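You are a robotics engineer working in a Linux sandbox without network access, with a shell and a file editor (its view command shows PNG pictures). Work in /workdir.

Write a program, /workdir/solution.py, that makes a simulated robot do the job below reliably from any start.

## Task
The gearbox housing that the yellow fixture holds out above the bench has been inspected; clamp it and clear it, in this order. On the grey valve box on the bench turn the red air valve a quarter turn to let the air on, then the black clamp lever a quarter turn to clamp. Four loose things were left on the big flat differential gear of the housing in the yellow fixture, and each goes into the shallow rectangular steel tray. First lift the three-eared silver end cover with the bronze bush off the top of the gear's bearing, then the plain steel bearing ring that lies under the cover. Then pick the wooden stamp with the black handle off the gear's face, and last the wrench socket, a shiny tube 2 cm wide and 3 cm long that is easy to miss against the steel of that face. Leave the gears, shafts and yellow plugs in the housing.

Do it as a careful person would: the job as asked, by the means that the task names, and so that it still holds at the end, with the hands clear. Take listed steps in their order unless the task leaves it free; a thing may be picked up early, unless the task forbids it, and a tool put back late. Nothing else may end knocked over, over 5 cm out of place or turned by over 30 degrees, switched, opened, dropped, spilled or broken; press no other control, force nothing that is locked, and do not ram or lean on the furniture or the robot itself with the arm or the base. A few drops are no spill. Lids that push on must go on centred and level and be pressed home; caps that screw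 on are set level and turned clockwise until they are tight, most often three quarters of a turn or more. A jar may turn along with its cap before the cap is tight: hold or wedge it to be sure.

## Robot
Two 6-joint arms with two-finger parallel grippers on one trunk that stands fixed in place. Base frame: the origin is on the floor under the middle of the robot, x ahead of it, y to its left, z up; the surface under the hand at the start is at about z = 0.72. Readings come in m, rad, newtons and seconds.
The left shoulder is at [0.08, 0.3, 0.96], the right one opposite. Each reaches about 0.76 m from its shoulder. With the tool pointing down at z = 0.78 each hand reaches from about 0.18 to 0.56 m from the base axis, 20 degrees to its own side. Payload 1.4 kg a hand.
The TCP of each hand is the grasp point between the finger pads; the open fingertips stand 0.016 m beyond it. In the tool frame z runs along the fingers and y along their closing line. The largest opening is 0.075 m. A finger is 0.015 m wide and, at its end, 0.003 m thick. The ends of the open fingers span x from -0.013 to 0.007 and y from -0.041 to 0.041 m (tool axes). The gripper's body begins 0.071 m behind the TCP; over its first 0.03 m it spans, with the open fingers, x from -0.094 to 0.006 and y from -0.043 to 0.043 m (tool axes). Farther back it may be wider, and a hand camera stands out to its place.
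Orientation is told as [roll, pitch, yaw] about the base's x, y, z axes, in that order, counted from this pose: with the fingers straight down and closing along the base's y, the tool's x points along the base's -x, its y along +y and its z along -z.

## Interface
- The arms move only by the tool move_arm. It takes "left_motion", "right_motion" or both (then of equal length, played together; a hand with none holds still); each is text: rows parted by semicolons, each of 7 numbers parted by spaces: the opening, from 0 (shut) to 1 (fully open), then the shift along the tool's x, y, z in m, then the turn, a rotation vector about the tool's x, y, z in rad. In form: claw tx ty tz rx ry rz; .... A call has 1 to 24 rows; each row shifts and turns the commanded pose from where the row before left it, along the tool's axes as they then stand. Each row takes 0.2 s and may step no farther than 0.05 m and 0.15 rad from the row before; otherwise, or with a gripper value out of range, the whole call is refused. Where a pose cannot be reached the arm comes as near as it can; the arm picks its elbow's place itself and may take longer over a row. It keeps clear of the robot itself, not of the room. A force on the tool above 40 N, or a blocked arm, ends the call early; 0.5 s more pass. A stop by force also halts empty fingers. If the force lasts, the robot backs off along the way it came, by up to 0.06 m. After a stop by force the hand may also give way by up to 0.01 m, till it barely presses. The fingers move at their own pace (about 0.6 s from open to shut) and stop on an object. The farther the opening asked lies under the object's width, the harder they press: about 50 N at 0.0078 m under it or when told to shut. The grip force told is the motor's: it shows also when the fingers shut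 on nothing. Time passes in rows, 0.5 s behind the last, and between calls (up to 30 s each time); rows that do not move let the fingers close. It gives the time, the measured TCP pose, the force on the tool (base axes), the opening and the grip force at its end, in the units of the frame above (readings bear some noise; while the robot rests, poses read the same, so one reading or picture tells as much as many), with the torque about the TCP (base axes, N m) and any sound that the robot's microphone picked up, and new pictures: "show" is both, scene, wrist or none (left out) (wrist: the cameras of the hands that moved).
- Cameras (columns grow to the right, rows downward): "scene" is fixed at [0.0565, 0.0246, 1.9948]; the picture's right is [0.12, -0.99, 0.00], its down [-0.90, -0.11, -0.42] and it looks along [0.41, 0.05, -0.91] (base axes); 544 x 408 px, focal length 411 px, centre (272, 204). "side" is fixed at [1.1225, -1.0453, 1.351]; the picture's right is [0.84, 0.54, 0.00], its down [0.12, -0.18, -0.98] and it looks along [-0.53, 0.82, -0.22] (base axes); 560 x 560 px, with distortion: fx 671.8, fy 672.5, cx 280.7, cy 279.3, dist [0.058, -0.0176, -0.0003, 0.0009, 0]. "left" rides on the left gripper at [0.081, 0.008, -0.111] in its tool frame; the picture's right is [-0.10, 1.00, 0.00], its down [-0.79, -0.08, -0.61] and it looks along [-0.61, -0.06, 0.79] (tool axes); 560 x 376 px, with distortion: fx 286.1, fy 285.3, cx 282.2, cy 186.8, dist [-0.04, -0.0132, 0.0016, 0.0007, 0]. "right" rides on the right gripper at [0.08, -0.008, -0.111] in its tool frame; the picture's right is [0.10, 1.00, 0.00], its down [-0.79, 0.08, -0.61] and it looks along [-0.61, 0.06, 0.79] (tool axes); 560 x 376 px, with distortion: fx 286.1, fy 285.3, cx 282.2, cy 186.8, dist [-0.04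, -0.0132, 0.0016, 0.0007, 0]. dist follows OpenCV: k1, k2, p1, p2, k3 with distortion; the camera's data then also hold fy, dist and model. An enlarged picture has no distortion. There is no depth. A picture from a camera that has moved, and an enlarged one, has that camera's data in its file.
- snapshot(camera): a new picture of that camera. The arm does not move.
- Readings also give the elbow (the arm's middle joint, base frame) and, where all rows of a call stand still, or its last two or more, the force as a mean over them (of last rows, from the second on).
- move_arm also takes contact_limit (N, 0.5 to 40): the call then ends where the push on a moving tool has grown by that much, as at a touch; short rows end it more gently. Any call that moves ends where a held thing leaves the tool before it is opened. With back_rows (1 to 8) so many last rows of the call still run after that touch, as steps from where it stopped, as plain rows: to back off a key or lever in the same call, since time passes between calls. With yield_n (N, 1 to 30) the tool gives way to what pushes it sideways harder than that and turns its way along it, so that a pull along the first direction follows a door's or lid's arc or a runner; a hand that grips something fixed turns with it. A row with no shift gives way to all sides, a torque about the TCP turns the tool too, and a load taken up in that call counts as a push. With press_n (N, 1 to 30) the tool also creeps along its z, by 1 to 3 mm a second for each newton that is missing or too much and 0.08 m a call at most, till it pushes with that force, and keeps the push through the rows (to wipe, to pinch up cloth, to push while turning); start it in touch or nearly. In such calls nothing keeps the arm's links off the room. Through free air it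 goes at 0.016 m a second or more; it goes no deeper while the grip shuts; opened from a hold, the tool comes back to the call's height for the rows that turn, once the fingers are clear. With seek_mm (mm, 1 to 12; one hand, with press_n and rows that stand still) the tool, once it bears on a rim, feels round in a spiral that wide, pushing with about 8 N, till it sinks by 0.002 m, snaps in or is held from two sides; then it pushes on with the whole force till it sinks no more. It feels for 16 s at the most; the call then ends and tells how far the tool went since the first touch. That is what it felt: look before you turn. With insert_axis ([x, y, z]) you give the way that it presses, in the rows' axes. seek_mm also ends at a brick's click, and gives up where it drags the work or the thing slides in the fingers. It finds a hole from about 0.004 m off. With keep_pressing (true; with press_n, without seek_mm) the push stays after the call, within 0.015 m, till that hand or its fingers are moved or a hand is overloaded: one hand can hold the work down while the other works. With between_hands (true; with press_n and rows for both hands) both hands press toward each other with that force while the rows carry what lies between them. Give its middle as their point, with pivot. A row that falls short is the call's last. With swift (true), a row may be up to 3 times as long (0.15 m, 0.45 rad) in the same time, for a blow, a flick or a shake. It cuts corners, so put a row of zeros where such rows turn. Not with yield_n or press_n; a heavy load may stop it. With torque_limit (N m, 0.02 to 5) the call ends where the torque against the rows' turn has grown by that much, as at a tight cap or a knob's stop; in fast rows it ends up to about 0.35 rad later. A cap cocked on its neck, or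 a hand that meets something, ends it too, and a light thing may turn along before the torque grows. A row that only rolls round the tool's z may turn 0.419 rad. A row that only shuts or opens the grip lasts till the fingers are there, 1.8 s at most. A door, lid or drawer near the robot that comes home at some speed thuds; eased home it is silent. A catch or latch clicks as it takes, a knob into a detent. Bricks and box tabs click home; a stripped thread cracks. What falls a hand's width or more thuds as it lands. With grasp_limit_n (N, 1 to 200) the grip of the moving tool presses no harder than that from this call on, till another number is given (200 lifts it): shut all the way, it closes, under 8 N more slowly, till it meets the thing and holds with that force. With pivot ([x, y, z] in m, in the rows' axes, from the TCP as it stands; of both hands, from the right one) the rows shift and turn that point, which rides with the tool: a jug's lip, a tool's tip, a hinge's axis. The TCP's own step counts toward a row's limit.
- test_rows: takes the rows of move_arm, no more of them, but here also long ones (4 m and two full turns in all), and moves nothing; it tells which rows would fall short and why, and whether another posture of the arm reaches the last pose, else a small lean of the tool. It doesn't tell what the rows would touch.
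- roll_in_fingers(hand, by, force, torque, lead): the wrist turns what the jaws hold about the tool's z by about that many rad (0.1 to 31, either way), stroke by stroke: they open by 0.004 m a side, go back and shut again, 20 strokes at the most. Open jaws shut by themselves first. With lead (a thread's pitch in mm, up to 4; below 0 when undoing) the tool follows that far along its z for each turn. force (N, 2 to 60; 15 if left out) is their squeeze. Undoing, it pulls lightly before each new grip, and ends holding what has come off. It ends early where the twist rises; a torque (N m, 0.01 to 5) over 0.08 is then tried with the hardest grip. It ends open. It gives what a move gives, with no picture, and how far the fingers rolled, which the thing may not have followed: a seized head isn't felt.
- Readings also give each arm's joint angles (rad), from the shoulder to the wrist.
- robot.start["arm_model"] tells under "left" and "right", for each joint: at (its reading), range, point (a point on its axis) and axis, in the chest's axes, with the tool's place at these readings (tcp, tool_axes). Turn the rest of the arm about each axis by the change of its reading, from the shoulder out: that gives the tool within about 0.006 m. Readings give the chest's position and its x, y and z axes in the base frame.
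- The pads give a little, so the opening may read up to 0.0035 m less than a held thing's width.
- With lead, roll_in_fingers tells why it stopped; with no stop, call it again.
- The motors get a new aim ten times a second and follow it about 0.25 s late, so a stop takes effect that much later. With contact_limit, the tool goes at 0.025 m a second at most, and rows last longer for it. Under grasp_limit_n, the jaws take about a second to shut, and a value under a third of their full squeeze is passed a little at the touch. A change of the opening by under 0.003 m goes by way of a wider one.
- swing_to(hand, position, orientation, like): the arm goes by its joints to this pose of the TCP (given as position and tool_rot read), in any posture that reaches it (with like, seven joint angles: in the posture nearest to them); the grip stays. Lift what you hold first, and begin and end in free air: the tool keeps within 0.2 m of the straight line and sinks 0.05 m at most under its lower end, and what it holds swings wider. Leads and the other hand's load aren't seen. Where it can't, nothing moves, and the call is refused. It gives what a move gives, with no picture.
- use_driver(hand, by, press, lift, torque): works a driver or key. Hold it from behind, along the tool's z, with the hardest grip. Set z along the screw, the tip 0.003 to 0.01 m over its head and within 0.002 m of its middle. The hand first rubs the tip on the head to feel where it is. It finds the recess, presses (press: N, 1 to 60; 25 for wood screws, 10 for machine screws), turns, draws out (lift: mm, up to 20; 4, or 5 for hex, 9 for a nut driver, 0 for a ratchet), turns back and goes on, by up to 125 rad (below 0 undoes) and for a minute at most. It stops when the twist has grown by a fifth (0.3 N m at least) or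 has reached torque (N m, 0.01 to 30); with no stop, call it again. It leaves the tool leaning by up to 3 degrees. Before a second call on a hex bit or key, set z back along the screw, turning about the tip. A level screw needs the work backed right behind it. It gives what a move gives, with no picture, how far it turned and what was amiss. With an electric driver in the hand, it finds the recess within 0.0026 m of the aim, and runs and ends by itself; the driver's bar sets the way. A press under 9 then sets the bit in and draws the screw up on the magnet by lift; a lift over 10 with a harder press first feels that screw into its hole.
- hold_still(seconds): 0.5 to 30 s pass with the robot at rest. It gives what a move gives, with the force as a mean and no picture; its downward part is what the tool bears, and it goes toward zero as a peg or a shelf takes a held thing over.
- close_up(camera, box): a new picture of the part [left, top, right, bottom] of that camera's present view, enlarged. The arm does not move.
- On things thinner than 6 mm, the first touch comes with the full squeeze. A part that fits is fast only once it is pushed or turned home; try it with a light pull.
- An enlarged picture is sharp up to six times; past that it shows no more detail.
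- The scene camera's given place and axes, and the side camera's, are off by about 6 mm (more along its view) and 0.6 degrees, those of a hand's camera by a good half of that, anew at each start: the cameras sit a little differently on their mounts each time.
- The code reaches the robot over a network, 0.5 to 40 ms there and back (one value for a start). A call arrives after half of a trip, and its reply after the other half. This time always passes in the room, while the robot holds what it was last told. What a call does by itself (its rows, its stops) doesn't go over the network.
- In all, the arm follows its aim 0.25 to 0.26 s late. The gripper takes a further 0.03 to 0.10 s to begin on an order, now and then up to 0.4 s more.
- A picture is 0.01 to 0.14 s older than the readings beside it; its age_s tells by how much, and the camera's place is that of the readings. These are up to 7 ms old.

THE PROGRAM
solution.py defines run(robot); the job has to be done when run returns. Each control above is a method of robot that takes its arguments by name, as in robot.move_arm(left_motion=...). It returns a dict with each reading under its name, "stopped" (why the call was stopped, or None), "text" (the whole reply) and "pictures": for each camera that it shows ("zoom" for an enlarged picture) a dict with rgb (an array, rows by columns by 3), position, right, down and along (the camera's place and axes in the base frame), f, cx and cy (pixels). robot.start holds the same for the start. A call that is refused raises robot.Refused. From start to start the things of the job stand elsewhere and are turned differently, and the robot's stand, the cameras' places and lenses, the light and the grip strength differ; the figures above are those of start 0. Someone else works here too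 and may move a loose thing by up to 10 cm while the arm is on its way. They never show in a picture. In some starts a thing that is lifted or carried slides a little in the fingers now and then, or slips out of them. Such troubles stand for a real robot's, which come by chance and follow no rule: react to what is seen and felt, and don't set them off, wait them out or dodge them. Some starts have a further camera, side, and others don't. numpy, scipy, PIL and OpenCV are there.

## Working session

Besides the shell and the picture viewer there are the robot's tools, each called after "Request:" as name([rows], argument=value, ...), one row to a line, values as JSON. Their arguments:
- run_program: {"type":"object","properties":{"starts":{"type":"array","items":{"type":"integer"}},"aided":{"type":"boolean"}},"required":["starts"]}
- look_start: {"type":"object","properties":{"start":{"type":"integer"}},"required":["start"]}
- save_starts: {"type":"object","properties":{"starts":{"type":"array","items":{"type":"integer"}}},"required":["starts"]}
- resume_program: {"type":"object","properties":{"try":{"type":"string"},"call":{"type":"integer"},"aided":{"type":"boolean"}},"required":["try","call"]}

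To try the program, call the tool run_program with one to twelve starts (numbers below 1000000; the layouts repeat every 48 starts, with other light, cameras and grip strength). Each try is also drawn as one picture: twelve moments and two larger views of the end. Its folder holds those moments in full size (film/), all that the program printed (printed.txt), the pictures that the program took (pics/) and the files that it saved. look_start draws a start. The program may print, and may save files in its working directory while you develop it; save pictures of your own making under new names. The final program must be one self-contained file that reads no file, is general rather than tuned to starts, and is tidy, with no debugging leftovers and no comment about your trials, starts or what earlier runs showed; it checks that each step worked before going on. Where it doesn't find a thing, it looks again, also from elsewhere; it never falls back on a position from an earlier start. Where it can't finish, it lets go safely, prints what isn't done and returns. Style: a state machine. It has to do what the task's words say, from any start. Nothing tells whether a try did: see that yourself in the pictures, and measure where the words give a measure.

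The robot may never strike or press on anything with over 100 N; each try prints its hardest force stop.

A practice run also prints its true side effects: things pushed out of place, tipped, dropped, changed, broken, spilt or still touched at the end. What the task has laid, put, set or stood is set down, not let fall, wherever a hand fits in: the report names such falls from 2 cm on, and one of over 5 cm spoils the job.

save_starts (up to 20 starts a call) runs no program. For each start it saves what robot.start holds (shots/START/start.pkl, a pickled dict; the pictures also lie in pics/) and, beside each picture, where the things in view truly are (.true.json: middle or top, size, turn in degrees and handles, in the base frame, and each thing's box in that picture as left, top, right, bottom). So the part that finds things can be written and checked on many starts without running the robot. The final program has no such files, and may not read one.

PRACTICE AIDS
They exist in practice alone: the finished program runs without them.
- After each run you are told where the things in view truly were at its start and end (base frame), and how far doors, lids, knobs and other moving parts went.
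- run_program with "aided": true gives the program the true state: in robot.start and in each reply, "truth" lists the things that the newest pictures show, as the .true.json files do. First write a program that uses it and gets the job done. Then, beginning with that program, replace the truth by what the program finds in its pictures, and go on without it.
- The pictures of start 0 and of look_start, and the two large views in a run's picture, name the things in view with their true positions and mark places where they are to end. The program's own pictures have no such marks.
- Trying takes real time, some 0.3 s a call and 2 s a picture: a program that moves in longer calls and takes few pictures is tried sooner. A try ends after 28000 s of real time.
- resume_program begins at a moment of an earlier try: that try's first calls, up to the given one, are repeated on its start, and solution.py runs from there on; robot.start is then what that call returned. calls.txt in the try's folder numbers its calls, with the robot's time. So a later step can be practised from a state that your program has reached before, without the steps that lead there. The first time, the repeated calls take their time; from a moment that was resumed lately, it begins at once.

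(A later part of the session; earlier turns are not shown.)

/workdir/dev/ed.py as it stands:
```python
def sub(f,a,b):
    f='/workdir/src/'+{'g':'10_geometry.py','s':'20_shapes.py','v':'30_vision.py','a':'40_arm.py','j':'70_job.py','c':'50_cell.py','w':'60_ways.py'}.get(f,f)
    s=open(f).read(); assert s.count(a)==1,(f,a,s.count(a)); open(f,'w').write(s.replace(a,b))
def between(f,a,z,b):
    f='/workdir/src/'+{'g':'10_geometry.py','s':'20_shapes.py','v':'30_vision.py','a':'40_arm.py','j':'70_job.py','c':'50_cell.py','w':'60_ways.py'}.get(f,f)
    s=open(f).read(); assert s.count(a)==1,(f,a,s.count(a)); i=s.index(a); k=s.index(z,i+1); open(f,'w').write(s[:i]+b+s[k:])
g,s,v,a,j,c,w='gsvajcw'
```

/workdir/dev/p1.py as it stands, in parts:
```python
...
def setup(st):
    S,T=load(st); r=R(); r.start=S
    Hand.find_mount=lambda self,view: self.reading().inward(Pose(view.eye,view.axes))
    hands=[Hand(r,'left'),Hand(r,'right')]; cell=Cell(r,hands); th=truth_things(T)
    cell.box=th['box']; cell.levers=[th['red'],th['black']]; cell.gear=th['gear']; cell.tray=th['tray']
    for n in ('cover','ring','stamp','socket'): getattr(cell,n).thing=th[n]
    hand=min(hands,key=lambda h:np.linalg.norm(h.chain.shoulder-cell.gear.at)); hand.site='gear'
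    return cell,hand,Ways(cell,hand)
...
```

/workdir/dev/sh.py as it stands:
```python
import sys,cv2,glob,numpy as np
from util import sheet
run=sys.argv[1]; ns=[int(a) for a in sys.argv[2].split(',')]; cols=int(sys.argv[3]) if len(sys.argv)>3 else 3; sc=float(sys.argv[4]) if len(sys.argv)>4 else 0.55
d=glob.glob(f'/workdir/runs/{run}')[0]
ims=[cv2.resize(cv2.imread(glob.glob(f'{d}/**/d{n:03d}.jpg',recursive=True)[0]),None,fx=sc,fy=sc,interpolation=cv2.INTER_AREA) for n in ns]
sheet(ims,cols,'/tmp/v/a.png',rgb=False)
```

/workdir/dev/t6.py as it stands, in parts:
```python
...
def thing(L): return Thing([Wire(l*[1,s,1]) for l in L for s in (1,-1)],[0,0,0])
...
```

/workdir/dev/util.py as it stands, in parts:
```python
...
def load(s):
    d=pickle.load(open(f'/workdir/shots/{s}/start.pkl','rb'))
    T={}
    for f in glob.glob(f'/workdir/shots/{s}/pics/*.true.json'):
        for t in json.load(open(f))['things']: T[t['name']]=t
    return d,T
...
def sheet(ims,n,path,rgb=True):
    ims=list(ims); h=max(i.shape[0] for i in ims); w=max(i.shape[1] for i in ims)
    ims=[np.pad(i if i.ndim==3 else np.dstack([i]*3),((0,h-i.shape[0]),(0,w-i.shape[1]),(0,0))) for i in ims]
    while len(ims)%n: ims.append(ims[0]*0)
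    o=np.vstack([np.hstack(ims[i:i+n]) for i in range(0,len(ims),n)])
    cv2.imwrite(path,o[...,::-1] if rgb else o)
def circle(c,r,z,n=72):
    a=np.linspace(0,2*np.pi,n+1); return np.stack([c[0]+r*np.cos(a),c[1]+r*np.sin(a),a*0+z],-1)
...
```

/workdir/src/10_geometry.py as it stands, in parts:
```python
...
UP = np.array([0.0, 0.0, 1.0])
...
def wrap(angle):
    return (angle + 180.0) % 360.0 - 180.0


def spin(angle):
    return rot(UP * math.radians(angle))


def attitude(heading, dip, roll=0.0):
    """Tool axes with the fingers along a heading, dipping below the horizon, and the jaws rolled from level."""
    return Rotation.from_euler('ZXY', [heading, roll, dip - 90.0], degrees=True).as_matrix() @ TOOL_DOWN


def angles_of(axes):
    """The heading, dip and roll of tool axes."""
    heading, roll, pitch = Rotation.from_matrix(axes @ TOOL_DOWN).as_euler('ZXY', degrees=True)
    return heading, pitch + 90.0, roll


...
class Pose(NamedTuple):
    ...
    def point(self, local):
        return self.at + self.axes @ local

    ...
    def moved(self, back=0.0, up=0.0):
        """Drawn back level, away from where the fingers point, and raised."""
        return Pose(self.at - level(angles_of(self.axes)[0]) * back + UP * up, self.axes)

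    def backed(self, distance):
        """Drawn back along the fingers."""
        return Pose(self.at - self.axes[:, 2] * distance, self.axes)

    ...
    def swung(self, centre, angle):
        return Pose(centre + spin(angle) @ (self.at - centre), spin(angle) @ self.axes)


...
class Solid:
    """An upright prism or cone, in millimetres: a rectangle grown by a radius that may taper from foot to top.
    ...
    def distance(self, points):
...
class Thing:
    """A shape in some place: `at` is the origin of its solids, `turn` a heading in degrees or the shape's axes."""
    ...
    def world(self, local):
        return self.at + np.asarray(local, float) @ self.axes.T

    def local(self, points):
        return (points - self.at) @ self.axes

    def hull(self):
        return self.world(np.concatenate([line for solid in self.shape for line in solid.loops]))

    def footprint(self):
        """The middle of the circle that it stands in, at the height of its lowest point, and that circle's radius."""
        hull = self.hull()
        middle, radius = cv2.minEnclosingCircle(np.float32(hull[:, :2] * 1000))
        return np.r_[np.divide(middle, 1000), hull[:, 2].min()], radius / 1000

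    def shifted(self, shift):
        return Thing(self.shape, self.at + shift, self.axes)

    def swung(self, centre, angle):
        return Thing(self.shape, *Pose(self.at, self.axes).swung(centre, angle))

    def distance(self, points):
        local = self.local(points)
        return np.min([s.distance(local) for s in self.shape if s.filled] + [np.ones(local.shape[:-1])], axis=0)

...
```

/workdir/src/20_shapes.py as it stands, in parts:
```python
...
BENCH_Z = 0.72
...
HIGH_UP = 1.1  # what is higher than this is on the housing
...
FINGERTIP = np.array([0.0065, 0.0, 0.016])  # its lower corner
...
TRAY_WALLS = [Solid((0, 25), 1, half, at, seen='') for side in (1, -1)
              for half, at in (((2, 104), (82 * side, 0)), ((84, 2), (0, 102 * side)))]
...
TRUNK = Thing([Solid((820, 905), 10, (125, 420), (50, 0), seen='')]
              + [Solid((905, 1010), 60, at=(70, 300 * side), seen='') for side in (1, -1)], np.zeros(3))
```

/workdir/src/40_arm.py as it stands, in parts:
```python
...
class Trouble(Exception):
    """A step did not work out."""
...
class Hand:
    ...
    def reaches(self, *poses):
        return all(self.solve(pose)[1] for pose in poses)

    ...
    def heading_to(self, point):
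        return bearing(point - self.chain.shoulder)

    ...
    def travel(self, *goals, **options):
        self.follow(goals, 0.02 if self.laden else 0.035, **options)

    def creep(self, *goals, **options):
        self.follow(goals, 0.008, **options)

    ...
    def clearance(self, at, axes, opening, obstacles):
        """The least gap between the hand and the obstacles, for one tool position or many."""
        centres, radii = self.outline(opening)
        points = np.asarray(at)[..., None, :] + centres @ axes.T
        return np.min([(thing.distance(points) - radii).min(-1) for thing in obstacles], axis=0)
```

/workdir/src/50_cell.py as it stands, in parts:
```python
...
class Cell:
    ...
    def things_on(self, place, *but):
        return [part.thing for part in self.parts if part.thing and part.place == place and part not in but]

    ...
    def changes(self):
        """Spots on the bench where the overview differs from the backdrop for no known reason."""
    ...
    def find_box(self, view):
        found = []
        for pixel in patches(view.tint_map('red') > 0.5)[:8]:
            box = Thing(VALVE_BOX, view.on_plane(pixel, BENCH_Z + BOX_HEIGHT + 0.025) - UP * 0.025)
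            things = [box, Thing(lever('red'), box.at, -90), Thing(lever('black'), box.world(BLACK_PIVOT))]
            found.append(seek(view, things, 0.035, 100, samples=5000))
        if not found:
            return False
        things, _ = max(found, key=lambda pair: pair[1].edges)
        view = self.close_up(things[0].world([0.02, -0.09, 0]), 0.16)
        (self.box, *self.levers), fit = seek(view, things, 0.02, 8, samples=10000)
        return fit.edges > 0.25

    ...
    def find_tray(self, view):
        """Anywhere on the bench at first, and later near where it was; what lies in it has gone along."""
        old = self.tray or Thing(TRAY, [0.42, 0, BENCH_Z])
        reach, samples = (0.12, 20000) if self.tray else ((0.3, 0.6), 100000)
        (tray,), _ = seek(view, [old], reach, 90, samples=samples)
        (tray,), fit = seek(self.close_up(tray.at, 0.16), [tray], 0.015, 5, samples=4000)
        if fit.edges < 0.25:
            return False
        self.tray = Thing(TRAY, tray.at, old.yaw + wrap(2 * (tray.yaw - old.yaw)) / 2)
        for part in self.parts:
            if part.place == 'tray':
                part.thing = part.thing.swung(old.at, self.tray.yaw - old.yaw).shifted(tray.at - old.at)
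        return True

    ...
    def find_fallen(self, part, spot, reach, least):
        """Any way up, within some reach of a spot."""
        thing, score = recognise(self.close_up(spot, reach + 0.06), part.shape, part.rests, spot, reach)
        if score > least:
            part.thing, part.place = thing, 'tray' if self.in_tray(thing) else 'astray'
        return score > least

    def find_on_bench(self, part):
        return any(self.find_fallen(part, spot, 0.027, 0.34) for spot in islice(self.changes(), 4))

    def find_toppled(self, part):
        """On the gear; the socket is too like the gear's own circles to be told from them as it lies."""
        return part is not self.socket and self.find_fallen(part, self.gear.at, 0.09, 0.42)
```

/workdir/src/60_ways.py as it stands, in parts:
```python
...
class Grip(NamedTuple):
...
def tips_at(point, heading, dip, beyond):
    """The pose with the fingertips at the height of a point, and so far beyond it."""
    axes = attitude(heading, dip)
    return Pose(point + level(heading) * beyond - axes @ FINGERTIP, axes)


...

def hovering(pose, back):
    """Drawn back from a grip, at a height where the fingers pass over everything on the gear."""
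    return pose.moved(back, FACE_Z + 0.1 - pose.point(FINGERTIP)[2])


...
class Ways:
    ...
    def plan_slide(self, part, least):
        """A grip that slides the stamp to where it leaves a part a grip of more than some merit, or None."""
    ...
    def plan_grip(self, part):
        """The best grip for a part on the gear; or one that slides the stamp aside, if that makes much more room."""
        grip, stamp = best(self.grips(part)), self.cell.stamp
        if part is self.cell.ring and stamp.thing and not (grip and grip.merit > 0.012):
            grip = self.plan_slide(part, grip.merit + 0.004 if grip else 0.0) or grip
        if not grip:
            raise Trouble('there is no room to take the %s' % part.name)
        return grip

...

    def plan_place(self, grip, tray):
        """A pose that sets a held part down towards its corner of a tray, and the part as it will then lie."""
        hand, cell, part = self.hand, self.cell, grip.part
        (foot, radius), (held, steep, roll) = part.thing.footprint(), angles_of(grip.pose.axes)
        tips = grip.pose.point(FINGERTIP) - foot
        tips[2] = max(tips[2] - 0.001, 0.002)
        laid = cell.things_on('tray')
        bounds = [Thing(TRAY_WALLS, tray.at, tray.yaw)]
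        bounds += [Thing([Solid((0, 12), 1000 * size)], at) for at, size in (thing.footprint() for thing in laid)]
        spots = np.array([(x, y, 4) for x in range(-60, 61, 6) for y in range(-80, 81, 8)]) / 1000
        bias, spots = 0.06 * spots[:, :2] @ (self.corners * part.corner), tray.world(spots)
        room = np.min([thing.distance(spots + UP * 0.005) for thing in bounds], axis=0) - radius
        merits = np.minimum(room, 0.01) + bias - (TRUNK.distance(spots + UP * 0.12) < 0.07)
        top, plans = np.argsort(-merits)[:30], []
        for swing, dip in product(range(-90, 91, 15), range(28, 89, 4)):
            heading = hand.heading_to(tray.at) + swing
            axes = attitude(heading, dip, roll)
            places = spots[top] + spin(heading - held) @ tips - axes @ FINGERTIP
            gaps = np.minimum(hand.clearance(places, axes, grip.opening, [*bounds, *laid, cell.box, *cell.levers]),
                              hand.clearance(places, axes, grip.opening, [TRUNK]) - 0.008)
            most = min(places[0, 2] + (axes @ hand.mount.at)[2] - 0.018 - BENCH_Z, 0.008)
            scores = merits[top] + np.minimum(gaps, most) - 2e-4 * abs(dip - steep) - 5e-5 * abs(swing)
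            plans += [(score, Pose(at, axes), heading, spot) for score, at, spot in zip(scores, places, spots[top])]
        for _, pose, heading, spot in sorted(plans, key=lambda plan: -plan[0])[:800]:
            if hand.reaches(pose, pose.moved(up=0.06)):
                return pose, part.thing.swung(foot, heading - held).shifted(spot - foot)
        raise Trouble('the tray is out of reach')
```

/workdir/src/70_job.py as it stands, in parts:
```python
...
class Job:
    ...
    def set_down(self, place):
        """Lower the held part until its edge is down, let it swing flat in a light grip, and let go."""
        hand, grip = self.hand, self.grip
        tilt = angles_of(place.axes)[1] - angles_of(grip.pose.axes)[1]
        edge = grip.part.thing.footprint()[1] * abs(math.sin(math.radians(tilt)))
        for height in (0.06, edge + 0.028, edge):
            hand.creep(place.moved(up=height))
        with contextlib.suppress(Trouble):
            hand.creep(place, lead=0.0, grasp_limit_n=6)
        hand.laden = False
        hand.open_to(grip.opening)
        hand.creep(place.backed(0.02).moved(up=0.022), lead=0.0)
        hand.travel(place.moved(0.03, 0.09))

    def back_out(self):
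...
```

```bash
cd /workdir; grep -B24 -A12 "TROUBLE" runs/041_start50/log.txt | cut -c1-220
```

```text
[161.1] STATE view_gear bearing ring real 213
[167.7]   move [ 443.   272.2 1270. ] dip 30 miss [-0.4  0.5  2.7] lag [ 0.3 -1.3 -2. ] w 75.1 elbow 0.867
[167.7]   seek bearing outer ring [28] at [ 672.4  253.6 1201. ] yaw 0 moved [-0. -1.  0.] e 0.53 t 0.00
[167.7]   seek inspection stamp [29] at [ 604.2  214.7 1161. ] yaw -60 moved [ 0.  -0.2  0. ] e 0.48 t 0.36
[167.7]   odd_spot [ 611.4  292.7 1161. ] 2.26
[167.7]   register gear 30 e 0.40 off [ -0.7   7.9 -10. ] [-0.4  3.9  2.8] change [-0.7  3.1  0.5] [-0.5 -0.3 -0.1] q [ 0.3  0.3  0.1  3.5  0.5 -2.6] [6.9 5.8 4.3]
[172.0]   move [ 569.1  261.7 1271.7] dip 16 miss [ 3.4 -0.9  0.6] lag [ 3.7 -1.8 -1.3] w 75.1 elbow 0.845
[172.0]   register gear 31 e 0.41 off [ -0.9   7.2 -13. ] [-0.8  4.   2.5] change [-3.2  0.3 -0.4] [-0.5  0.1 -0.2] q [ 0.2  0.2 -0.   3.9  0.9 -2.4] [5.  4.1 3.2]
[172.0] STATE choose_grip bearing ring real 227
[172.0]   plan_grip bearing ring slide 0 [ 669.3  256.5 1206.1] heading -43 dip 6 merit 14.3 room 6.6 gap 0.3 q [-0.13, 0.73, 0.59, 0.35, 0.67, -0.09]
[172.0] STATE approach bearing ring real 250
[184.1]   move [ 611.2  311.6 1269.1] dip 6 miss [-3.3  3.2 -4.7] lag [ 1.6  1.8 -6.8] w 75.1 elbow 0.428
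[185.6]   move [ 629.4  294.4 1239.2] dip 6 miss [-3.  -3.5 12.3] lag [-1.7 -1.8  5.7] w 75.1 elbow 0.637
[185.6]   register gear 32 e 0.38 off [  6.2   5.6 -14.6] [-1.   2.3 -1.7] change [ 2.4  1.4 -5.4] [-0.6 -0.  -0.7] q [ 0.2  0.6  0.1  3.1  1.5 -1.5] [3.5 3.5 1.1]
[185.6]   seek bearing outer ring [33] at [ 675.4  252.7 1201. ] yaw 0 moved [ 3.  -0.9  0. ] e 0.47 t 0.00
[189.9]   move [ 641.1  285.4 1243.3] dip 4 miss [ 3.8 -1.3 -7.6] lag [ 2.6 -2.8 -2.5] w 75.1 elbow 0.552
[189.9]   register gear 34 e 0.48 off [  7.1   7.2 -13. ] [-1.6  2.1 -1.6] change [-0.8  1.4  1.3] [-0.5  0.   0.2] q [ 0.   0.5 -0.   3.2  1.8 -1.6] [2.6 2.7 1.4]
[189.9]   seek bearing outer ring [35] at [ 674.4  254.8 1201. ] yaw 0 moved [2.  1.2 0. ] e 0.49 t 0.00
[189.9]   plan_grip bearing ring slide 0 [ 665.   261.1 1205.6] heading -45 dip 4 merit 13.8 room 6.4 gap 4.3 q [-0.15, 0.7, 0.66, 0.27, 0.6, -0.07]
[189.9] STATE close_in bearing ring real 270
[194.2]   move [ 653.3  273.  1216. ] dip 3 miss [-4.2  0.   7.7] lag [-1.6 -2.7  4.3] w 75.1 elbow 0.74
[196.1]   aim [ 653.3  273.  1216. ] from [-4.2  0.   7.7] to [-3.   3.4 -0.3] dip 1.3 F [-1.9  0.5 -1. ]
[197.2]   move [ 665.9  260.2 1211. ] dip 3 miss [  3.2   0.7 -10.9] lag [ 2.9 -1.4 -5. ] w 75.1 elbow 0.66
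[200.9]   aim [ 665.   261.1 1205.6] from [  2.3   1.6 -16.3] to [  4.2  -2.1 -15.4] dip 3.9 F [5.9 1.  6.6]
[200.9] TROUBLE the fingers did not get the bearing ring
[200.9] STATE recover bearing ring real 280
[204.6]   move [ 601.6  317.  1266. ] dip 4 miss [-5.4 -0.8  9.2] lag [-5.5 -0.8  9.1] w 75.1 elbow 0.703
[204.6] STATE view_gear bearing ring real 284
[206.9]   move [ 443.   272.2 1270. ] dip 30 miss [  6.6   0.3 -10.4] lag [ 1.4 -0.5 -1.4] w 75.1 elbow 0.71
[206.9]     TRUTH bearing outer ring [ 675.  248. 1209.] -88.0 tilt 0 [1.201, 1.217]
[206.9]   seek bearing outer ring [36] at [ 670.6  253.2 1201. ] yaw 0 moved [-1.7 -0.4  0. ] e 0.53 t 0.00
[206.9]   seek inspection stamp [37] at [ 604.2  214.8 1161. ] yaw -60 moved [-0.   0.2  0. ] e 0.45 t 0.37
[206.9]   odd_spot [ 613.4  294.7 1161. ] 2.24
[206.9]   register gear 38 e 0.41 off [ -0.1   7.6 -11.5] [-0.9  3.4  1.8] change [ 2.  -2.   1.5] [ 0.9 -0.4  0.2] q [ 0.1  0.6  0.1  2.7  1.  -1.8] [3.1 3.6 2. ]
[211.4]   move [ 567.4  261.4 1271.7] dip 16 miss [3.1 0.6 3.1] lag [4.4 0.3 1.7] w 75.1 elbow 0.819
[211.4]   register gear 39 e 0.40 off [ -2.9   8.2 -13.1] [-0.6  3.6  1.9] change [-4.6  1.   1. ] [0.4 0.2 0. ] q [ 0.3  0.3 -0.   3.3  0.8 -1.8] [1.4 6.6 1.9]
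[211.4] STATE choose_grip bearing ring real 299
```

```bash
cd /workdir; sed -n '124,141p;216,232p;268,300p;386,402p' runs/041_start115/log.txt | cut -c1-200; sed -n '/211.4. STATE choose_grip/,+3p' runs/041_start50/log.txt | cut -c1-200; cd dev;  export PYTHONPATH=.:$PYTHONPATH; python sh.py 041_start115 57,58,59,60,62,63 3 0.55
```

```text
[132.1]     TRUTH bearing end cover [ 263. -299.  883.] -106.0 tilt 72 [0.824, 0.943]
[132.1]   register tray 24 e 0.40 off [-18.   -2.2   7.9] [0.6 0.8 1.9] change [-18.   -2.2   7.9] [0.6 0.8 1.9] q [-0.6 -0.8 -0.2  1.8  0.5  1.3] [-12.6   0.6   4.2]
[132.1]   plan_place [ 280.6 -280.4  757.3] [80.4 40.   0. ] gap 13.8 local [18. 40.  4.]
[141.9]   move [ 280.6 -280.4  837.3] dip 40 miss [4.9 2.5 5.5] lag [1.5 1.6 4.7] w 29.1 elbow 2.424
[141.9]     TRUTH bearing end cover [ 291. -286.  804.] -50.0 tilt 33 [0.764, 0.844]
[141.9]   register tray 25 e 0.88 off [-11.3  -7.2   1.9] [ 0.4 -0.3  3.9] change [ 5.8 -5.5 -5.8] [ 0.6 -0.6  1.6] q [-1.1  0.  -1.3  2.1 -0.1  2.6] [-11.   -2.9  -3. ]
[144.8]   move [ 280.6 -280.4  817.3] dip 40 miss [-2.2  2.9 -2.4] lag [-0.8  4.6  2.4] w 29.1 elbow 2.459
[145.9]   move [ 280.6 -280.4  809.8] dip 40 miss [-0.3  1.   0.7] lag [-1.2  5.6  3. ] w 29.1 elbow 2.473
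[147.5]   move [ 280.6 -280.4  781.8] dip 40 miss [-0.9 -1.3 -0.5] lag [-2.   4.3  2.5] w 29.1 elbow 2.499
[149.1]   move [ 280.6 -280.4  757.3] dip 40 miss [ -4.9  -7.4 -12.3] lag [ -4.7  -7.5 -12.1] w 29.3 elbow 2.506
[150.4]   jaws 0.6 0.0457 F [ 0.3 -0.3  2.3]
[152.1]   move [ 278.  -295.5  792.1] dip 40 miss [ 1.4 -3.3  2.5] lag [ 1.5 -3.3  2.4] w 45.7 elbow 2.468
[153.7]   move [ 275.6 -310.   847.3] dip 40 miss [-0.6 -0.7  0.6] lag [ 0.9 -3.8  3.3] w 45.7 elbow 2.353
[153.7] STATE check_laid end cover real 190
[157.7]   move [ 280.1 -297.8  880. ] dip 82 miss [-0.6  3.3 -2.6] lag [ 0.2 -0.5  0.7] w 45.7 elbow 2.276
[157.7]     TRUTH bearing end cover [ 292. -272.  734.] -56.0 tilt 0 [0.724, 0.744]
[157.7]   register tray 26 e 0.67 off [-11.9 -10.6   3.7] [-1.8  1.7  2.1] change [ 0.3 -5.6  1.2] [-1.8  0.9 -1.5] q [-1.3  0.4 -1.5  3.1 -1.8  0.8] [ -7.2 -10.9  -1.4]
[157.7]   seek bearing end cover [27] at [ 285.9 -273.8  724. ] yaw 95 moved [5.8 9.5 0. ] e 0.36 t 0.22
[296.4]   plan_place [ 255.9 -346.2  740.7] [-84.6  36.    0. ] gap -2.1 local [ 42. -24.   4.]
[308.6]   move [ 255.9 -346.2  820.7] dip 36 miss [5.5 0.  3.9] lag [ 0.4 -1.3  2.2] w 66.1 elbow 2.557
[308.6]     TRUTH bearing outer ring [ 266. -340.  816.] 164.0 tilt 21 [0.794, 0.838]
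[308.6]   register tray 46 e 0.70 off [ 1.9 -0.4  4.4] [ 2.  -0.7  1.1] change [11.  13.3  3.6] [-1.6 -2.   1.7] q [-1.4  1.1 -3.   3.5  0.3  1.6] [-4.   3.  -1.8]
[312.0]   move [ 255.9 -346.2  800.7] dip 36 miss [-4.2 -1.4 -2.4] lag [-3.1 -2.9 -0.2] w 66.1 elbow 2.616
[313.4]   move [ 255.9 -346.2  781.5] dip 36 miss [ 1.9  0.5 -0.3] lag [-1.1 -2.3 -0.5] w 66.1 elbow 2.637
[315.0]   move [ 255.9 -346.2  753.5] dip 36 miss [ 0.2  0.2 -1. ] lag [-0.9 -2.1 -1.4] w 66.1 elbow 2.639
[316.2]   move [ 255.9 -346.2  740.7] dip 36 miss [ 1.3 -0.8 -6.1] lag [ 1.3 -0.9 -5.5] w 66.8 elbow 2.632
[318.6]   jaws 1.0 0.0749 F [ 0.2 -0.1  1.2]
[320.4]   move [ 254.4 -330.   774.4] dip 36 miss [ 0.3  2.2 -0.3] lag [ 0.3  2.2 -0.3] w 74.9 elbow 2.588
[322.2]   STOP rm can: row 3 (row 3: joint 6 at its end (1 is at the shoulder); short by 0.014 m and 0.0 rad)
[322.2]   move [ 253.1 -316.3  830.7] dip 36 miss [-2.2  5.4 12.5] lag [0. 0. 0.] w 74.9 elbow 2.536
[322.2] STATE check_laid bearing ring real 490
[326.7]   move [ 280.1 -297.8  880. ] dip 82 miss [ 0.6 -1.5  0.8] lag [ 0.7 -1.5  0.8] w 74.9 elbow 2.339
[326.7]     TRUTH bearing outer ring [ 258. -349.  732.] 163.0 tilt 0 [0.724, 0.74]
[326.7]   register tray 47 e 0.64 off [-8.2 -4.9  4.8] [-0.9  3.   2.3] change [-5.4 -2.8 -1.5] [-1.2  1.4 -0.8] q [-1.3  1.3 -3.   4.8 -0.8  0.9] [-3.9 -2.5 -3. ]
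[326.7]   seek bearing outer ring [48] at [ 252.1 -352.5  724. ] yaw -76 moved [-3.9 -5.2  0. ] e 0.70 t 0.00
[393.6]   plan_place [ 291. -334.  778.] [65.4 32.   0. ] gap 19.3 local [60.  8.  4.]
[403.9]   move [ 291. -334.  858.] dip 32 miss [ 5.4 -1.2  4.8] lag [ 0.9 -1.2  2.1] w 22.7 elbow 2.44
[403.9]     TRUTH inspection stamp [ 287. -322.  828.] 20.0 tilt 14 [0.788, 0.867]
[403.9]   register tray 58 e 0.56 off [-13.1  -5.5   1.2] [-1.1 -1.3  4.1] change [-11.6   3.1  -4.6] [-0.9  0.4 -0.5] q [-1.4  1.8 -2.3  5.  -0.4 -0.3] [-8.7 -4.  -3.6]
[407.1]   move [ 291. -334.  838.] dip 32 miss [ 1.3  0.7 -2.4] lag [ 1.9 -1.1 -0.3] w 22.7 elbow 2.412
[408.7]   move [ 291.  -334.   811.8] dip 32 miss [-4.4  2.8 -0.4] lag [-2.7  1.6 -0.9] w 22.7 elbow 2.433
[410.2]   move [ 291.  -334.   783.8] dip 32 miss [ -7.7  -0.3 -13.9] lag [-10.    0.8 -14.6] w 22.7 elbow 2.454
[411.2]   move [ 291. -334.  778.] dip 32 miss [ -7.4  -5.7 -11.5] lag [ -6.7  -6.3 -11.5] w 23.5 elbow 2.468
[412.5]   jaws 0.6666666666666667 0.0501 F [ 0.1 -1.3 -1. ]
[415.0]   move [ 283.9 -349.4  810.6] dip 32 miss [-0.2 -4.1  2.4] lag [ 0.  -4.2  2.4] w 50.1 elbow 2.412
[416.9]   STOP rm can: row 2 (row 2: joint 6 at its end (1 is at the shoulder); short by 0.02 m and 0.017 rad)
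[417.8]   STOP rm can: row 2 (row 2: joint 6 at its end (1 is at the shoulder); short by 0.02 m and 0.017 rad)
[418.8]   STOP rm can: row 2 (row 2: joint 6 at its end (1 is at the shoulder); short by 0.016 m and 0.017 rad)
[418.8]   move [ 278.5 -361.3  868. ] dip 32 miss [-4.  -3.1 10.2] lag [0. 0. 0.] w 50.1 elbow 2.332
[418.8] STATE check_laid stamp real 631
[422.4]   move [ 280.  -297.5  880. ] dip 82 miss [ 2.8  0.4 -1. ] lag [ 2.7  0.4 -0.9] w 50.1 elbow 2.306
[422.4]     TRUTH bearing end cover [ 295. -268.  734.] -55.0 tilt 0 [0.724, 0.744]
[422.4]     TRUTH steel drip tray [ 250. -297.  732.] -40.0 tilt 0 [0.72, 0.745]
[422.4]     TRUTH bearing outer ring [ 262. -346.  732.] 163.0 tilt 0 [0.724, 0.74]
[422.4]     TRUTH inspection stamp [ 316. -289.  755.] -8.0 tilt 66 [0.724, 0.785]
[422.4]   register tray 59 e 0.52 off [-11.  -10.7  -0.2] [-1.2  2.6  1.7] change [ 7.3 -1.6  0.4] [-0.8 -1.8  0.7] q [-1.5  1.8 -2.3  3.2 -1.3  0.3] [-8.5 -8.5 -2.8]
[422.4]   seek inspection stamp [60] at [ 300.8 -304.5  724. ] yaw -150 moved [10.2 30.4  0. ] e 0.13 t 0.66
[422.4] STATE search stamp real 636
[428.4]   move [ 419.5 -308.4 1270. ] dip 30 miss [-1.6 -2.2 -1.4] lag [ 1.2 -1.9 -2.3] w 50.1 elbow 0.805
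[428.4]   changes 61 5
[428.4]   recognise inspection stamp 62 spot [ 178.6 -326.   720. ] foot [ 179.1 -306.6  720.5] tilt 95 e 0.32
[428.4]   recognise inspection stamp 63 spot [ 313.6 -225.   720. ] foot [ 296.4 -219.   719.2] tilt 2 e 0.37
[428.4] STATE view_astray stamp real 681
[457.4]   move [ 280.  -297.5  880. ] dip 82 miss [-5.   5.6 -1.6] lag [-3.8  3.6 -4.2] w 74.9 elbow 2.285
[457.4]   register tray 64 e 0.50 off [-11.5 -10.8   1.2] [-1.4  2.4  1.9] change [-0.5 -0.2  1.3] [-0.2 -0.2  0.2] q [-1.5  1.6 -2.4  3.3 -1.5  0.4] [-9.4 -9.2 -2.4]
[460.9]   move [ 278.1 -227.   879.2] dip 76 miss [ 3.1 -3.   4.1] lag [-0.2  0.6  0.4] w 74.9 elbow 2.347
[460.9]   seek inspection stamp [65] at [ 272.  -227.   719.4] yaw -46 moved [-24.4  -7.6  -0.6] e -0.00 t 0.44
[460.9] TROUBLE the stamp is not where it was
[632.0]   plan_place [ 259.1 -204.5  748.7] [81.3 36.   0. ] gap -4.0 local [-48.  80.   4.]
[642.8]   move [ 259.1 -204.5  828.7] dip 36 miss [6.  2.4 5.2] lag [1.6 3.3 2.1] w 21.4 elbow 2.766
[643.9]   move [ 259.1 -204.5  808.7] dip 36 miss [-4.   0.6 -0.7] lag [-2.4  3.8  1.2] w 21.4 elbow 2.787
[645.5]   move [ 259.1 -204.5  779.3] dip 36 miss [ 0.3 -0.6 -2.3] lag [-2.1  3.2 -0.9] w 21.4 elbow 2.82
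[647.0]   move [ 259.1 -204.5  751.3] dip 36 miss [ 3.8 -0.1  0.7] lag [ 1.8  3.3 -0.1] w 21.3 elbow 2.836
[648.0]   move [ 259.1 -204.5  748.7] dip 36 miss [ 2.6  1.3 -0.5] lag [ 2.6  1.4 -0.4] w 22.1 elbow 2.836
[649.3]   jaws 0.56 0.0422 F [-1.6  0.5  1.1]
[651.1]   move [ 256.6 -220.5  782.4] dip 36 miss [3.6 1.6 3. ] lag [3.5 1.8 2.9] w 42.2 elbow 2.798
[652.2]   move [ 254.5 -234.1  838.7] dip 36 miss [ 1.8 -1.4  1.2] lag [5.3 0.5 4.1] w 42.2 elbow 2.691
[652.2] STATE check_laid socket real 947
[656.4]   move [ 283.6 -294.   880. ] dip 82 miss [-2.9  0.1 -3.8] lag [2.3 0.5 0.3] w 42.2 elbow 2.309
[656.4]     TRUTH bearing end cover [ 296. -258.  734.] -55.0 tilt 0 [0.724, 0.744]
[656.4]     TRUTH steel drip tray [ 251. -288.  732.] -40.0 tilt 0 [0.72, 0.745]
[656.4]     TRUTH bearing outer ring [ 263. -338.  732.] 163.0 tilt 0 [0.724, 0.74]
[656.4]     TRUTH inspection stamp [ 317. -280.  752.] -13.0 tilt 72 [0.725, 0.778]
[656.4]     TRUTH socket [ 257. -207.  738.] -59.0 tilt 0 [0.724, 0.752]
[656.4]   register tray 98 e 0.43 off [ -9.  -13.3   2. ] [-2.   3.9  1. ] change [-1.  -1.4 -0.9] [ 0.   0.7 -0.8] q [-1.7  2.4 -2.8  4.4 -2.1 -0.6] [ -3.4 -11.7  -0.4]
[211.4] STATE choose_grip bearing ring real 299
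[211.4]   plan_grip stamp slide 32 [ 601.4  215.9 1212.2] heading -21 dip 14 merit 25.2 room 12.4 gap 32.8 q [0.09, 0.29, 1.11, 0.36, 1.29, -0.04]
[211.4] STATE approach bearing ring real 388
[243.7]   move [ 526.9  244.9 1271.2] dip 14 miss [-6.2  0.4  2.8] lag [-2.   0.6  4.4] w 49.9 elbow 1.056
```

View /tmp/v/a.png

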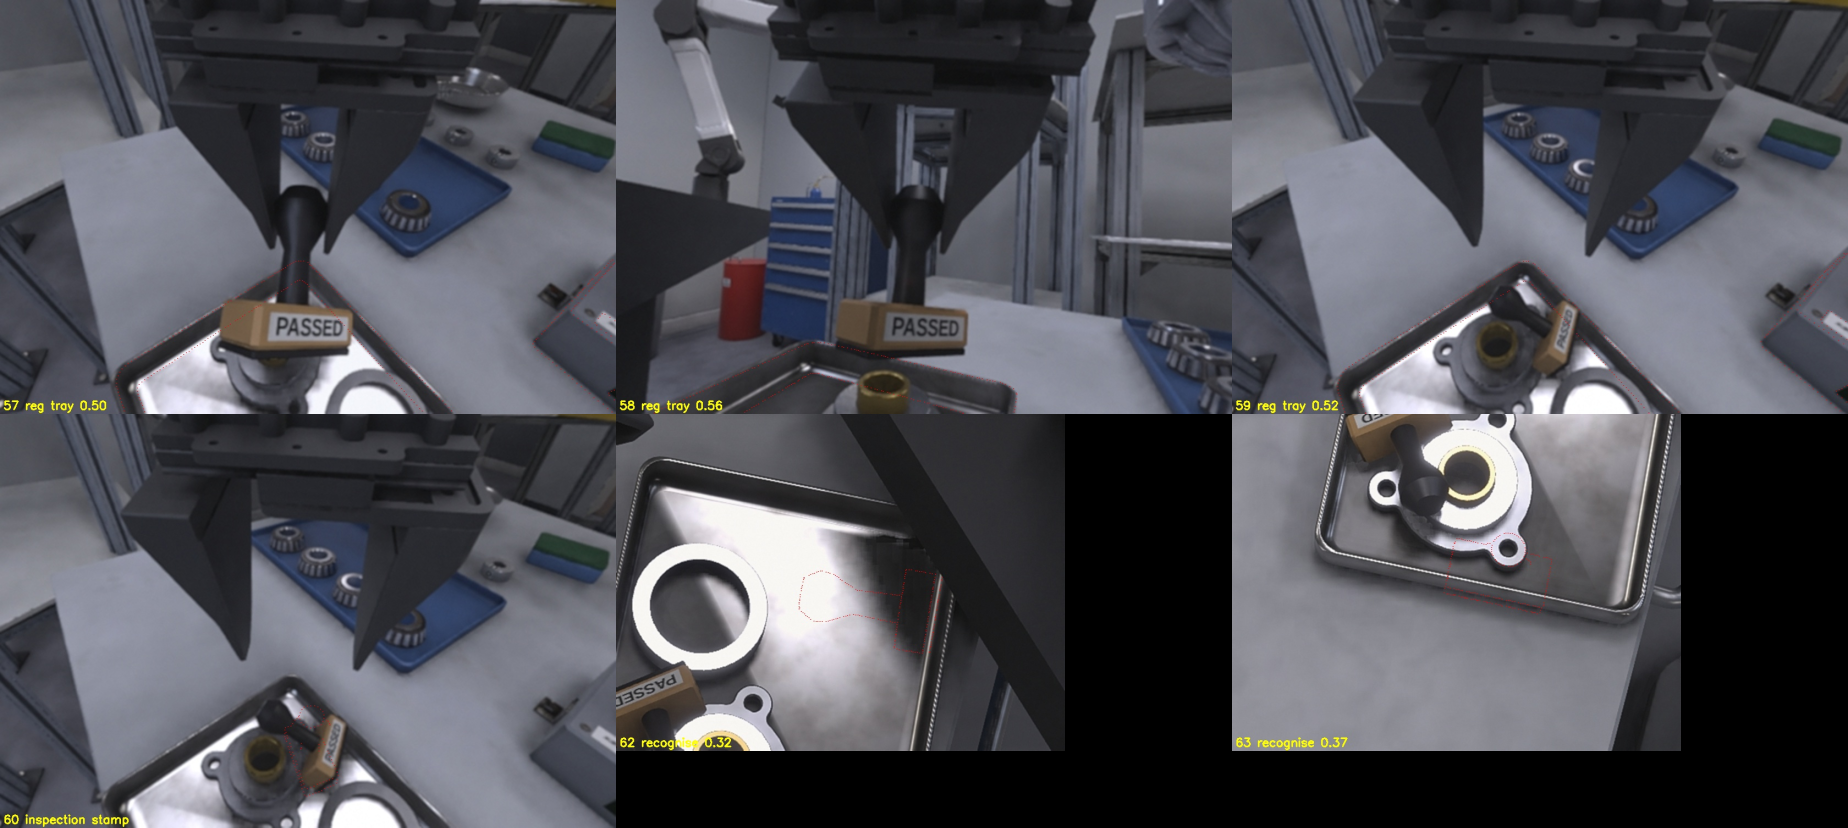

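```bash
cd /workdir/dev; export PYTHONPATH=.:$PYTHONPATH; python - <<'EOF'
from ed import *
s_=open('/workdir/src/60_ways.py').read()
i=s_.index("    def plan_place(self")
s_=s_[:i]+'''    def spots_for(self, part, tray, bounds):
        """The best spots for a part in a tray, and their merits: towards its corner, with room left for the rest."""
        spots = np.array([(x, y, 4) for x in range(-60, 61, 6) for y in range(-80, 81, 8)]) / 1000
        bias, spots = 0.06 * spots[:, :2] @ (self.corners * part.corner), tray.world(spots)
        room = np.min([thing.distance(spots + UP * 0.005) for thing in bounds], axis=0)
        room[TRUNK.distance(spots + UP * 0.12) < 0.065] = -1
        apart, size = np.linalg.norm(spots[:, None] - spots, axis=2), part.thing.footprint()[1]
        free, least = np.minimum(room, apart - size), np.minimum(room - size, 0.008)
        for other in (thing.footprint()[1] for thing in self.cell.things_on('gear')):
            then = np.argmax(np.minimum(free - other, 0.008) + 0.06 * apart, axis=1)
            least = np.minimum(least, free[np.arange(len(spots)), then] - other)
            free = np.minimum(free, apart[then] - other)
        merits = np.minimum(room - size, 0.01) + 2 * least + bias
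        top = np.argsort(-merits)[:30]
        return spots[top], merits[top]

    def plan_place(self, grip, tray):
        """A pose that sets a held part down in a tray, and the part as it will then lie."""
        hand, cell, part = self.hand, self.cell, grip.part
        foot, (held, steep, roll) = part.thing.footprint()[0], angles_of(grip.pose.axes)
        tips = grip.pose.point(FINGERTIP) - foot
        tips[2] = max(tips[2] - 0.001, 0.002)
        laid = cell.things_on('tray')
        bounds = [Thing(TRAY_WALLS, tray.at, tray.yaw)]
        bounds += [Thing([Solid((0, 12), 1000 * size)], at) for at, size in map(Thing.footprint, laid)]
        (spots, merits), plans = self.spots_for(part, tray, bounds), []
        for swing, dip in product(range(-90, 91, 15), range(28, 89, 4)):
            heading = hand.heading_to(tray.at) + swing
            axes = attitude(heading, dip, roll)
            places = spots + spin(heading - held) @ tips - axes @ FINGERTIP
            gaps = np.minimum(hand.clearance(places, axes, grip.opening, [*bounds, *laid, cell.box, *cell.levers]),
                              hand.clearance(places, axes, grip.opening, [TRUNK]) - 0.008)
            most = min(places[0, 2] + (axes @ hand.mount.at)[2] - 0.018 - BENCH_Z, 0.008)
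            scores = merits + np.minimum(gaps, most) - 2e-4 * abs(dip - steep) - 5e-5 * abs(swing)
            plans += [(score, Pose(at, axes), heading, spot) for score, at, spot in zip(scores, places, spots)]
        for _, pose, heading, spot in sorted(plans, key=lambda plan: -plan[0])[:2000]:
            if hand.reaches(*way_from(pose), pose.moved(up=0.08), pose):
                return pose, part.thing.swung(foot, heading - held).shifted(spot - foot)
        raise Trouble('the tray is out of reach')
'''
open('/workdir/src/60_ways.py','w').write(s_)
sub(w,'''def hovering(pose, back):''','''def way_from(pose):
    """Poses that draw the open fingers off a part that they have set down."""
    return pose.backed(0.02).moved(up=0.022), pose.moved(0.02, 0.08)


def hovering(pose, back):''')
sub(j,'''        hand.creep(place.backed(0.02).moved(up=0.022), lead=0.0)
        hand.travel(place.moved(0.03, 0.09))
''','''        off, clear = way_from(place)
        hand.creep(off, lead=0.0)
        hand.travel(clear)
''')
sub(w,"not (grip and grip.merit > 0.012):\n            grip = self.plan_slide(part, grip.merit + 0.004 if","not (grip and grip.merit > 0.016):\n            grip = self.plan_slide(part, grip.merit + 0.002 if")
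sub(c,"[tray], 0.015, 5, samples=4000)\n        if fit.edges < 0.25:","[tray], 0.015, 5, [TRUNK], 4000)\n        if fit.edges < 0.48:")
sub(c,"""samples=10000)
        return fit.edges > 0.25""","""samples=10000)
        return fit.edges > 0.38""")
between(c,"    def find_on_bench(self, part):","    def find_toppled",'''    def find_on_bench(self, part):
        """Near where it was, if that is on the bench; or else where the overview has changed."""
        if part.thing and part.thing.at[2] < HIGH_UP:
            if self.find_fallen(part, np.r_[part.thing.at[:2], BENCH_Z], 0.045, 0.42):
                return True
        return any(self.find_fallen(part, spot, 0.027, 0.39) for spot in islice(self.changes(), 4))

''')
EOF
cat > p3.py <<'EOF'
from p1 import *
import sys
from scipy.spatial.transform import Rotation
def gripfor(cell,hand,part,dh,dip):
    pt=part.thing.at+UP*part.tips
    return Grip(part,tips_at(pt,hand.heading_to(pt)+dh,dip,0.008),part.opening,part.widths,0)
ims=[]
for a in sys.argv[2:]:
    st,dx=(list(map(int,a.split(':')))+[0])[:2]
    cell,hand,w=setup(st); t=time.time(); out=[]; hand.site='tray'; cell.tray=cell.tray.shifted([dx/1000,0,0])
    im=np.full((400,400,3),255,np.uint8); px=lambda p:np.int32(np.c_[200-(p[:,1]-cell.tray.at[1])*1300,200-(p[:,0]-cell.tray.at[0])*1300])
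    for th in (cell.tray,TRUNK,cell.box):
        for q in px(th.hull()): cv2.circle(im,tuple(map(int,q)),1,(0,0,0),-1)
    for th in (cell.tray,TRUNK,cell.box): cv2.polylines(im,[px(th.world(th.shape[0].loops[0]))],True,(0,0,0))
    for part,dh,dip,col in zip(cell.parts,(0,-20,0,0),(12,12,20,20),((255,0,0),(0,150,0),(0,0,255),(200,0,200))):
        g=gripfor(cell,hand,part,dh,dip); part.place='astray'
        p,laid=w.plan_place(g,cell.tray); obs=[Thing(TRAY_WALLS,cell.tray.at,cell.tray.yaw),cell.box,TRUNK]+cell.things_on('tray')
        room=min(o.distance(laid.hull()).min() for o in obs)
        part.thing,part.place=laid,'tray'; h,d,_=angles_of(p.axes); l=cell.tray.local(laid.footprint()[0])*1000
        out.append('(%3.0f,%3.0f) h%+3.0f d%2.0f gap%3.0f room%3.0f'%(l[0],l[1],wrap(h-hand.heading_to(cell.tray.at)),d,1000*hand.clearance(p.at,p.axes,g.opening,obs),room*1000))
        for q in px(laid.hull()): cv2.circle(im,tuple(map(int,q)),0,col,-1)
        cv2.line(im,*[tuple(map(int,q)) for q in px(np.array([p.at,p.backed(0.1).at]))],col,2)
    cv2.putText(im,a,(4,16),0,0.6,(0,0,0),1); ims.append(im)
    print(a,' | '.join(out),'%.0fs'%(time.time()-t),flush=True)
pickle.dump(ims,open(sys.argv[1],'wb'))
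EOF
(OMP_NUM_THREADS=1 python p3.py /tmp/a.pk 19 19:-10 19:10 0 2 &  OMP_NUM_THREADS=1 python p3.py /tmp/b.pk 4 7 8 13 20 35 45; wait); python -c "
import pickle; from util import sheet
sheet(pickle.load(open('/tmp/a.pk','rb'))+pickle.load(open('/tmp/b.pk','rb')),4,'/tmp/v/a.png')"
```

```text
19 ( 18,-16) h+60 d88 gap 18 room 13 | (-36, 56) h+90 d44 gap  2 room  9 | ( 42, 64) h+60 d32 gap 13 room 12 | (  6, 80) h+15 d52 gap -2 room  3 10s
4 ( 18,-40) h +0 d32 gap 26 room 12 | (-30, 48) h+15 d40 gap  7 room 15 | ( 42, 56) h +0 d28 gap  8 room 13 | (-54,-64) h +0 d36 gap  8 room 16 12s
19:-10 ( 18, -0) h+60 d88 gap 18 room 13 | (-36, 64) h+75 d44 gap -1 room  1 | ( 48, 72) h+60 d32 gap 15 room  6 | (  6, 80) h+60 d40 gap -2 room  1 12s
7 ( 18, 40) h +0 d36 gap  8 room 18 | (-30,-40) h-30 d40 gap  8 room 15 | ( 42,-56) h-30 d32 gap 15 room  9 | (-54, 64) h-45 d36 gap  8 room 16 13s
19:10 ( 18,-16) h-90 d44 gap 13 room 24 | (-36, 56) h-90 d68 gap 11 room  9 | ( 42, 64) h+60 d32 gap 13 room 12 | ( 54,-72) h-90 d36 gap -2 room 10 12s
8 (-18, 40) h +0 d40 gap 11 room 11 | ( 30,-48) h-45 d40 gap  7 room 15 | (-42,-56) h +0 d28 gap 21 room 12 | ( 48, 72) h-15 d40 gap  5 room 18 9s
0 ( 18,-40) h +0 d32 gap 20 room 12 | (-30, 40) h-15 d40 gap  8 room 10 | ( 42, 56) h-15 d28 gap 13 room 16 | (-60,-40) h +0 d52 gap 11 room 10 11s
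13 (-18, 40) h-15 d32 gap 11 room 15 | ( 30,-40) h-15 d40 gap  8 room 15 | (-42,-56) h-15 d28 gap 10 room 16 | ( 54, 24) h-15 d52 gap  9 room 16 12s
20 ( 18,-40) h +0 d36 gap 10 room 18 | (-30, 48) h +0 d48 gap  7 room 15 | ( 42, 56) h +0 d28 gap 22 room 15 | (-60,-64) h+45 d52 gap  8 room 10 10s
2 ( -6,-40) h +0 d32 gap 13 room 23 | ( 30, 48) h +0 d48 gap  8 room 15 | (-42, 56) h-30 d28 gap  8 room 10 | ( 60,-64) h-45 d40 gap  7 room 10 12s
35 ( 18,-40) h +0 d36 gap  8 room 17 | (-30, 40) h+15 d44 gap  8 room 15 | ( 42, 56) h +0 d28 gap 22 room 15 | (-60,-64) h+45 d48 gap  9 room 10 8s
45 ( -6,-40) h-15 d32 gap 13 room 24 | ( 30, 48) h +0 d48 gap  7 room 15 | (-42, 56) h-15 d28 gap 16 room 10 | ( 60,-64) h-60 d40 gap  7 room 10 7s
```

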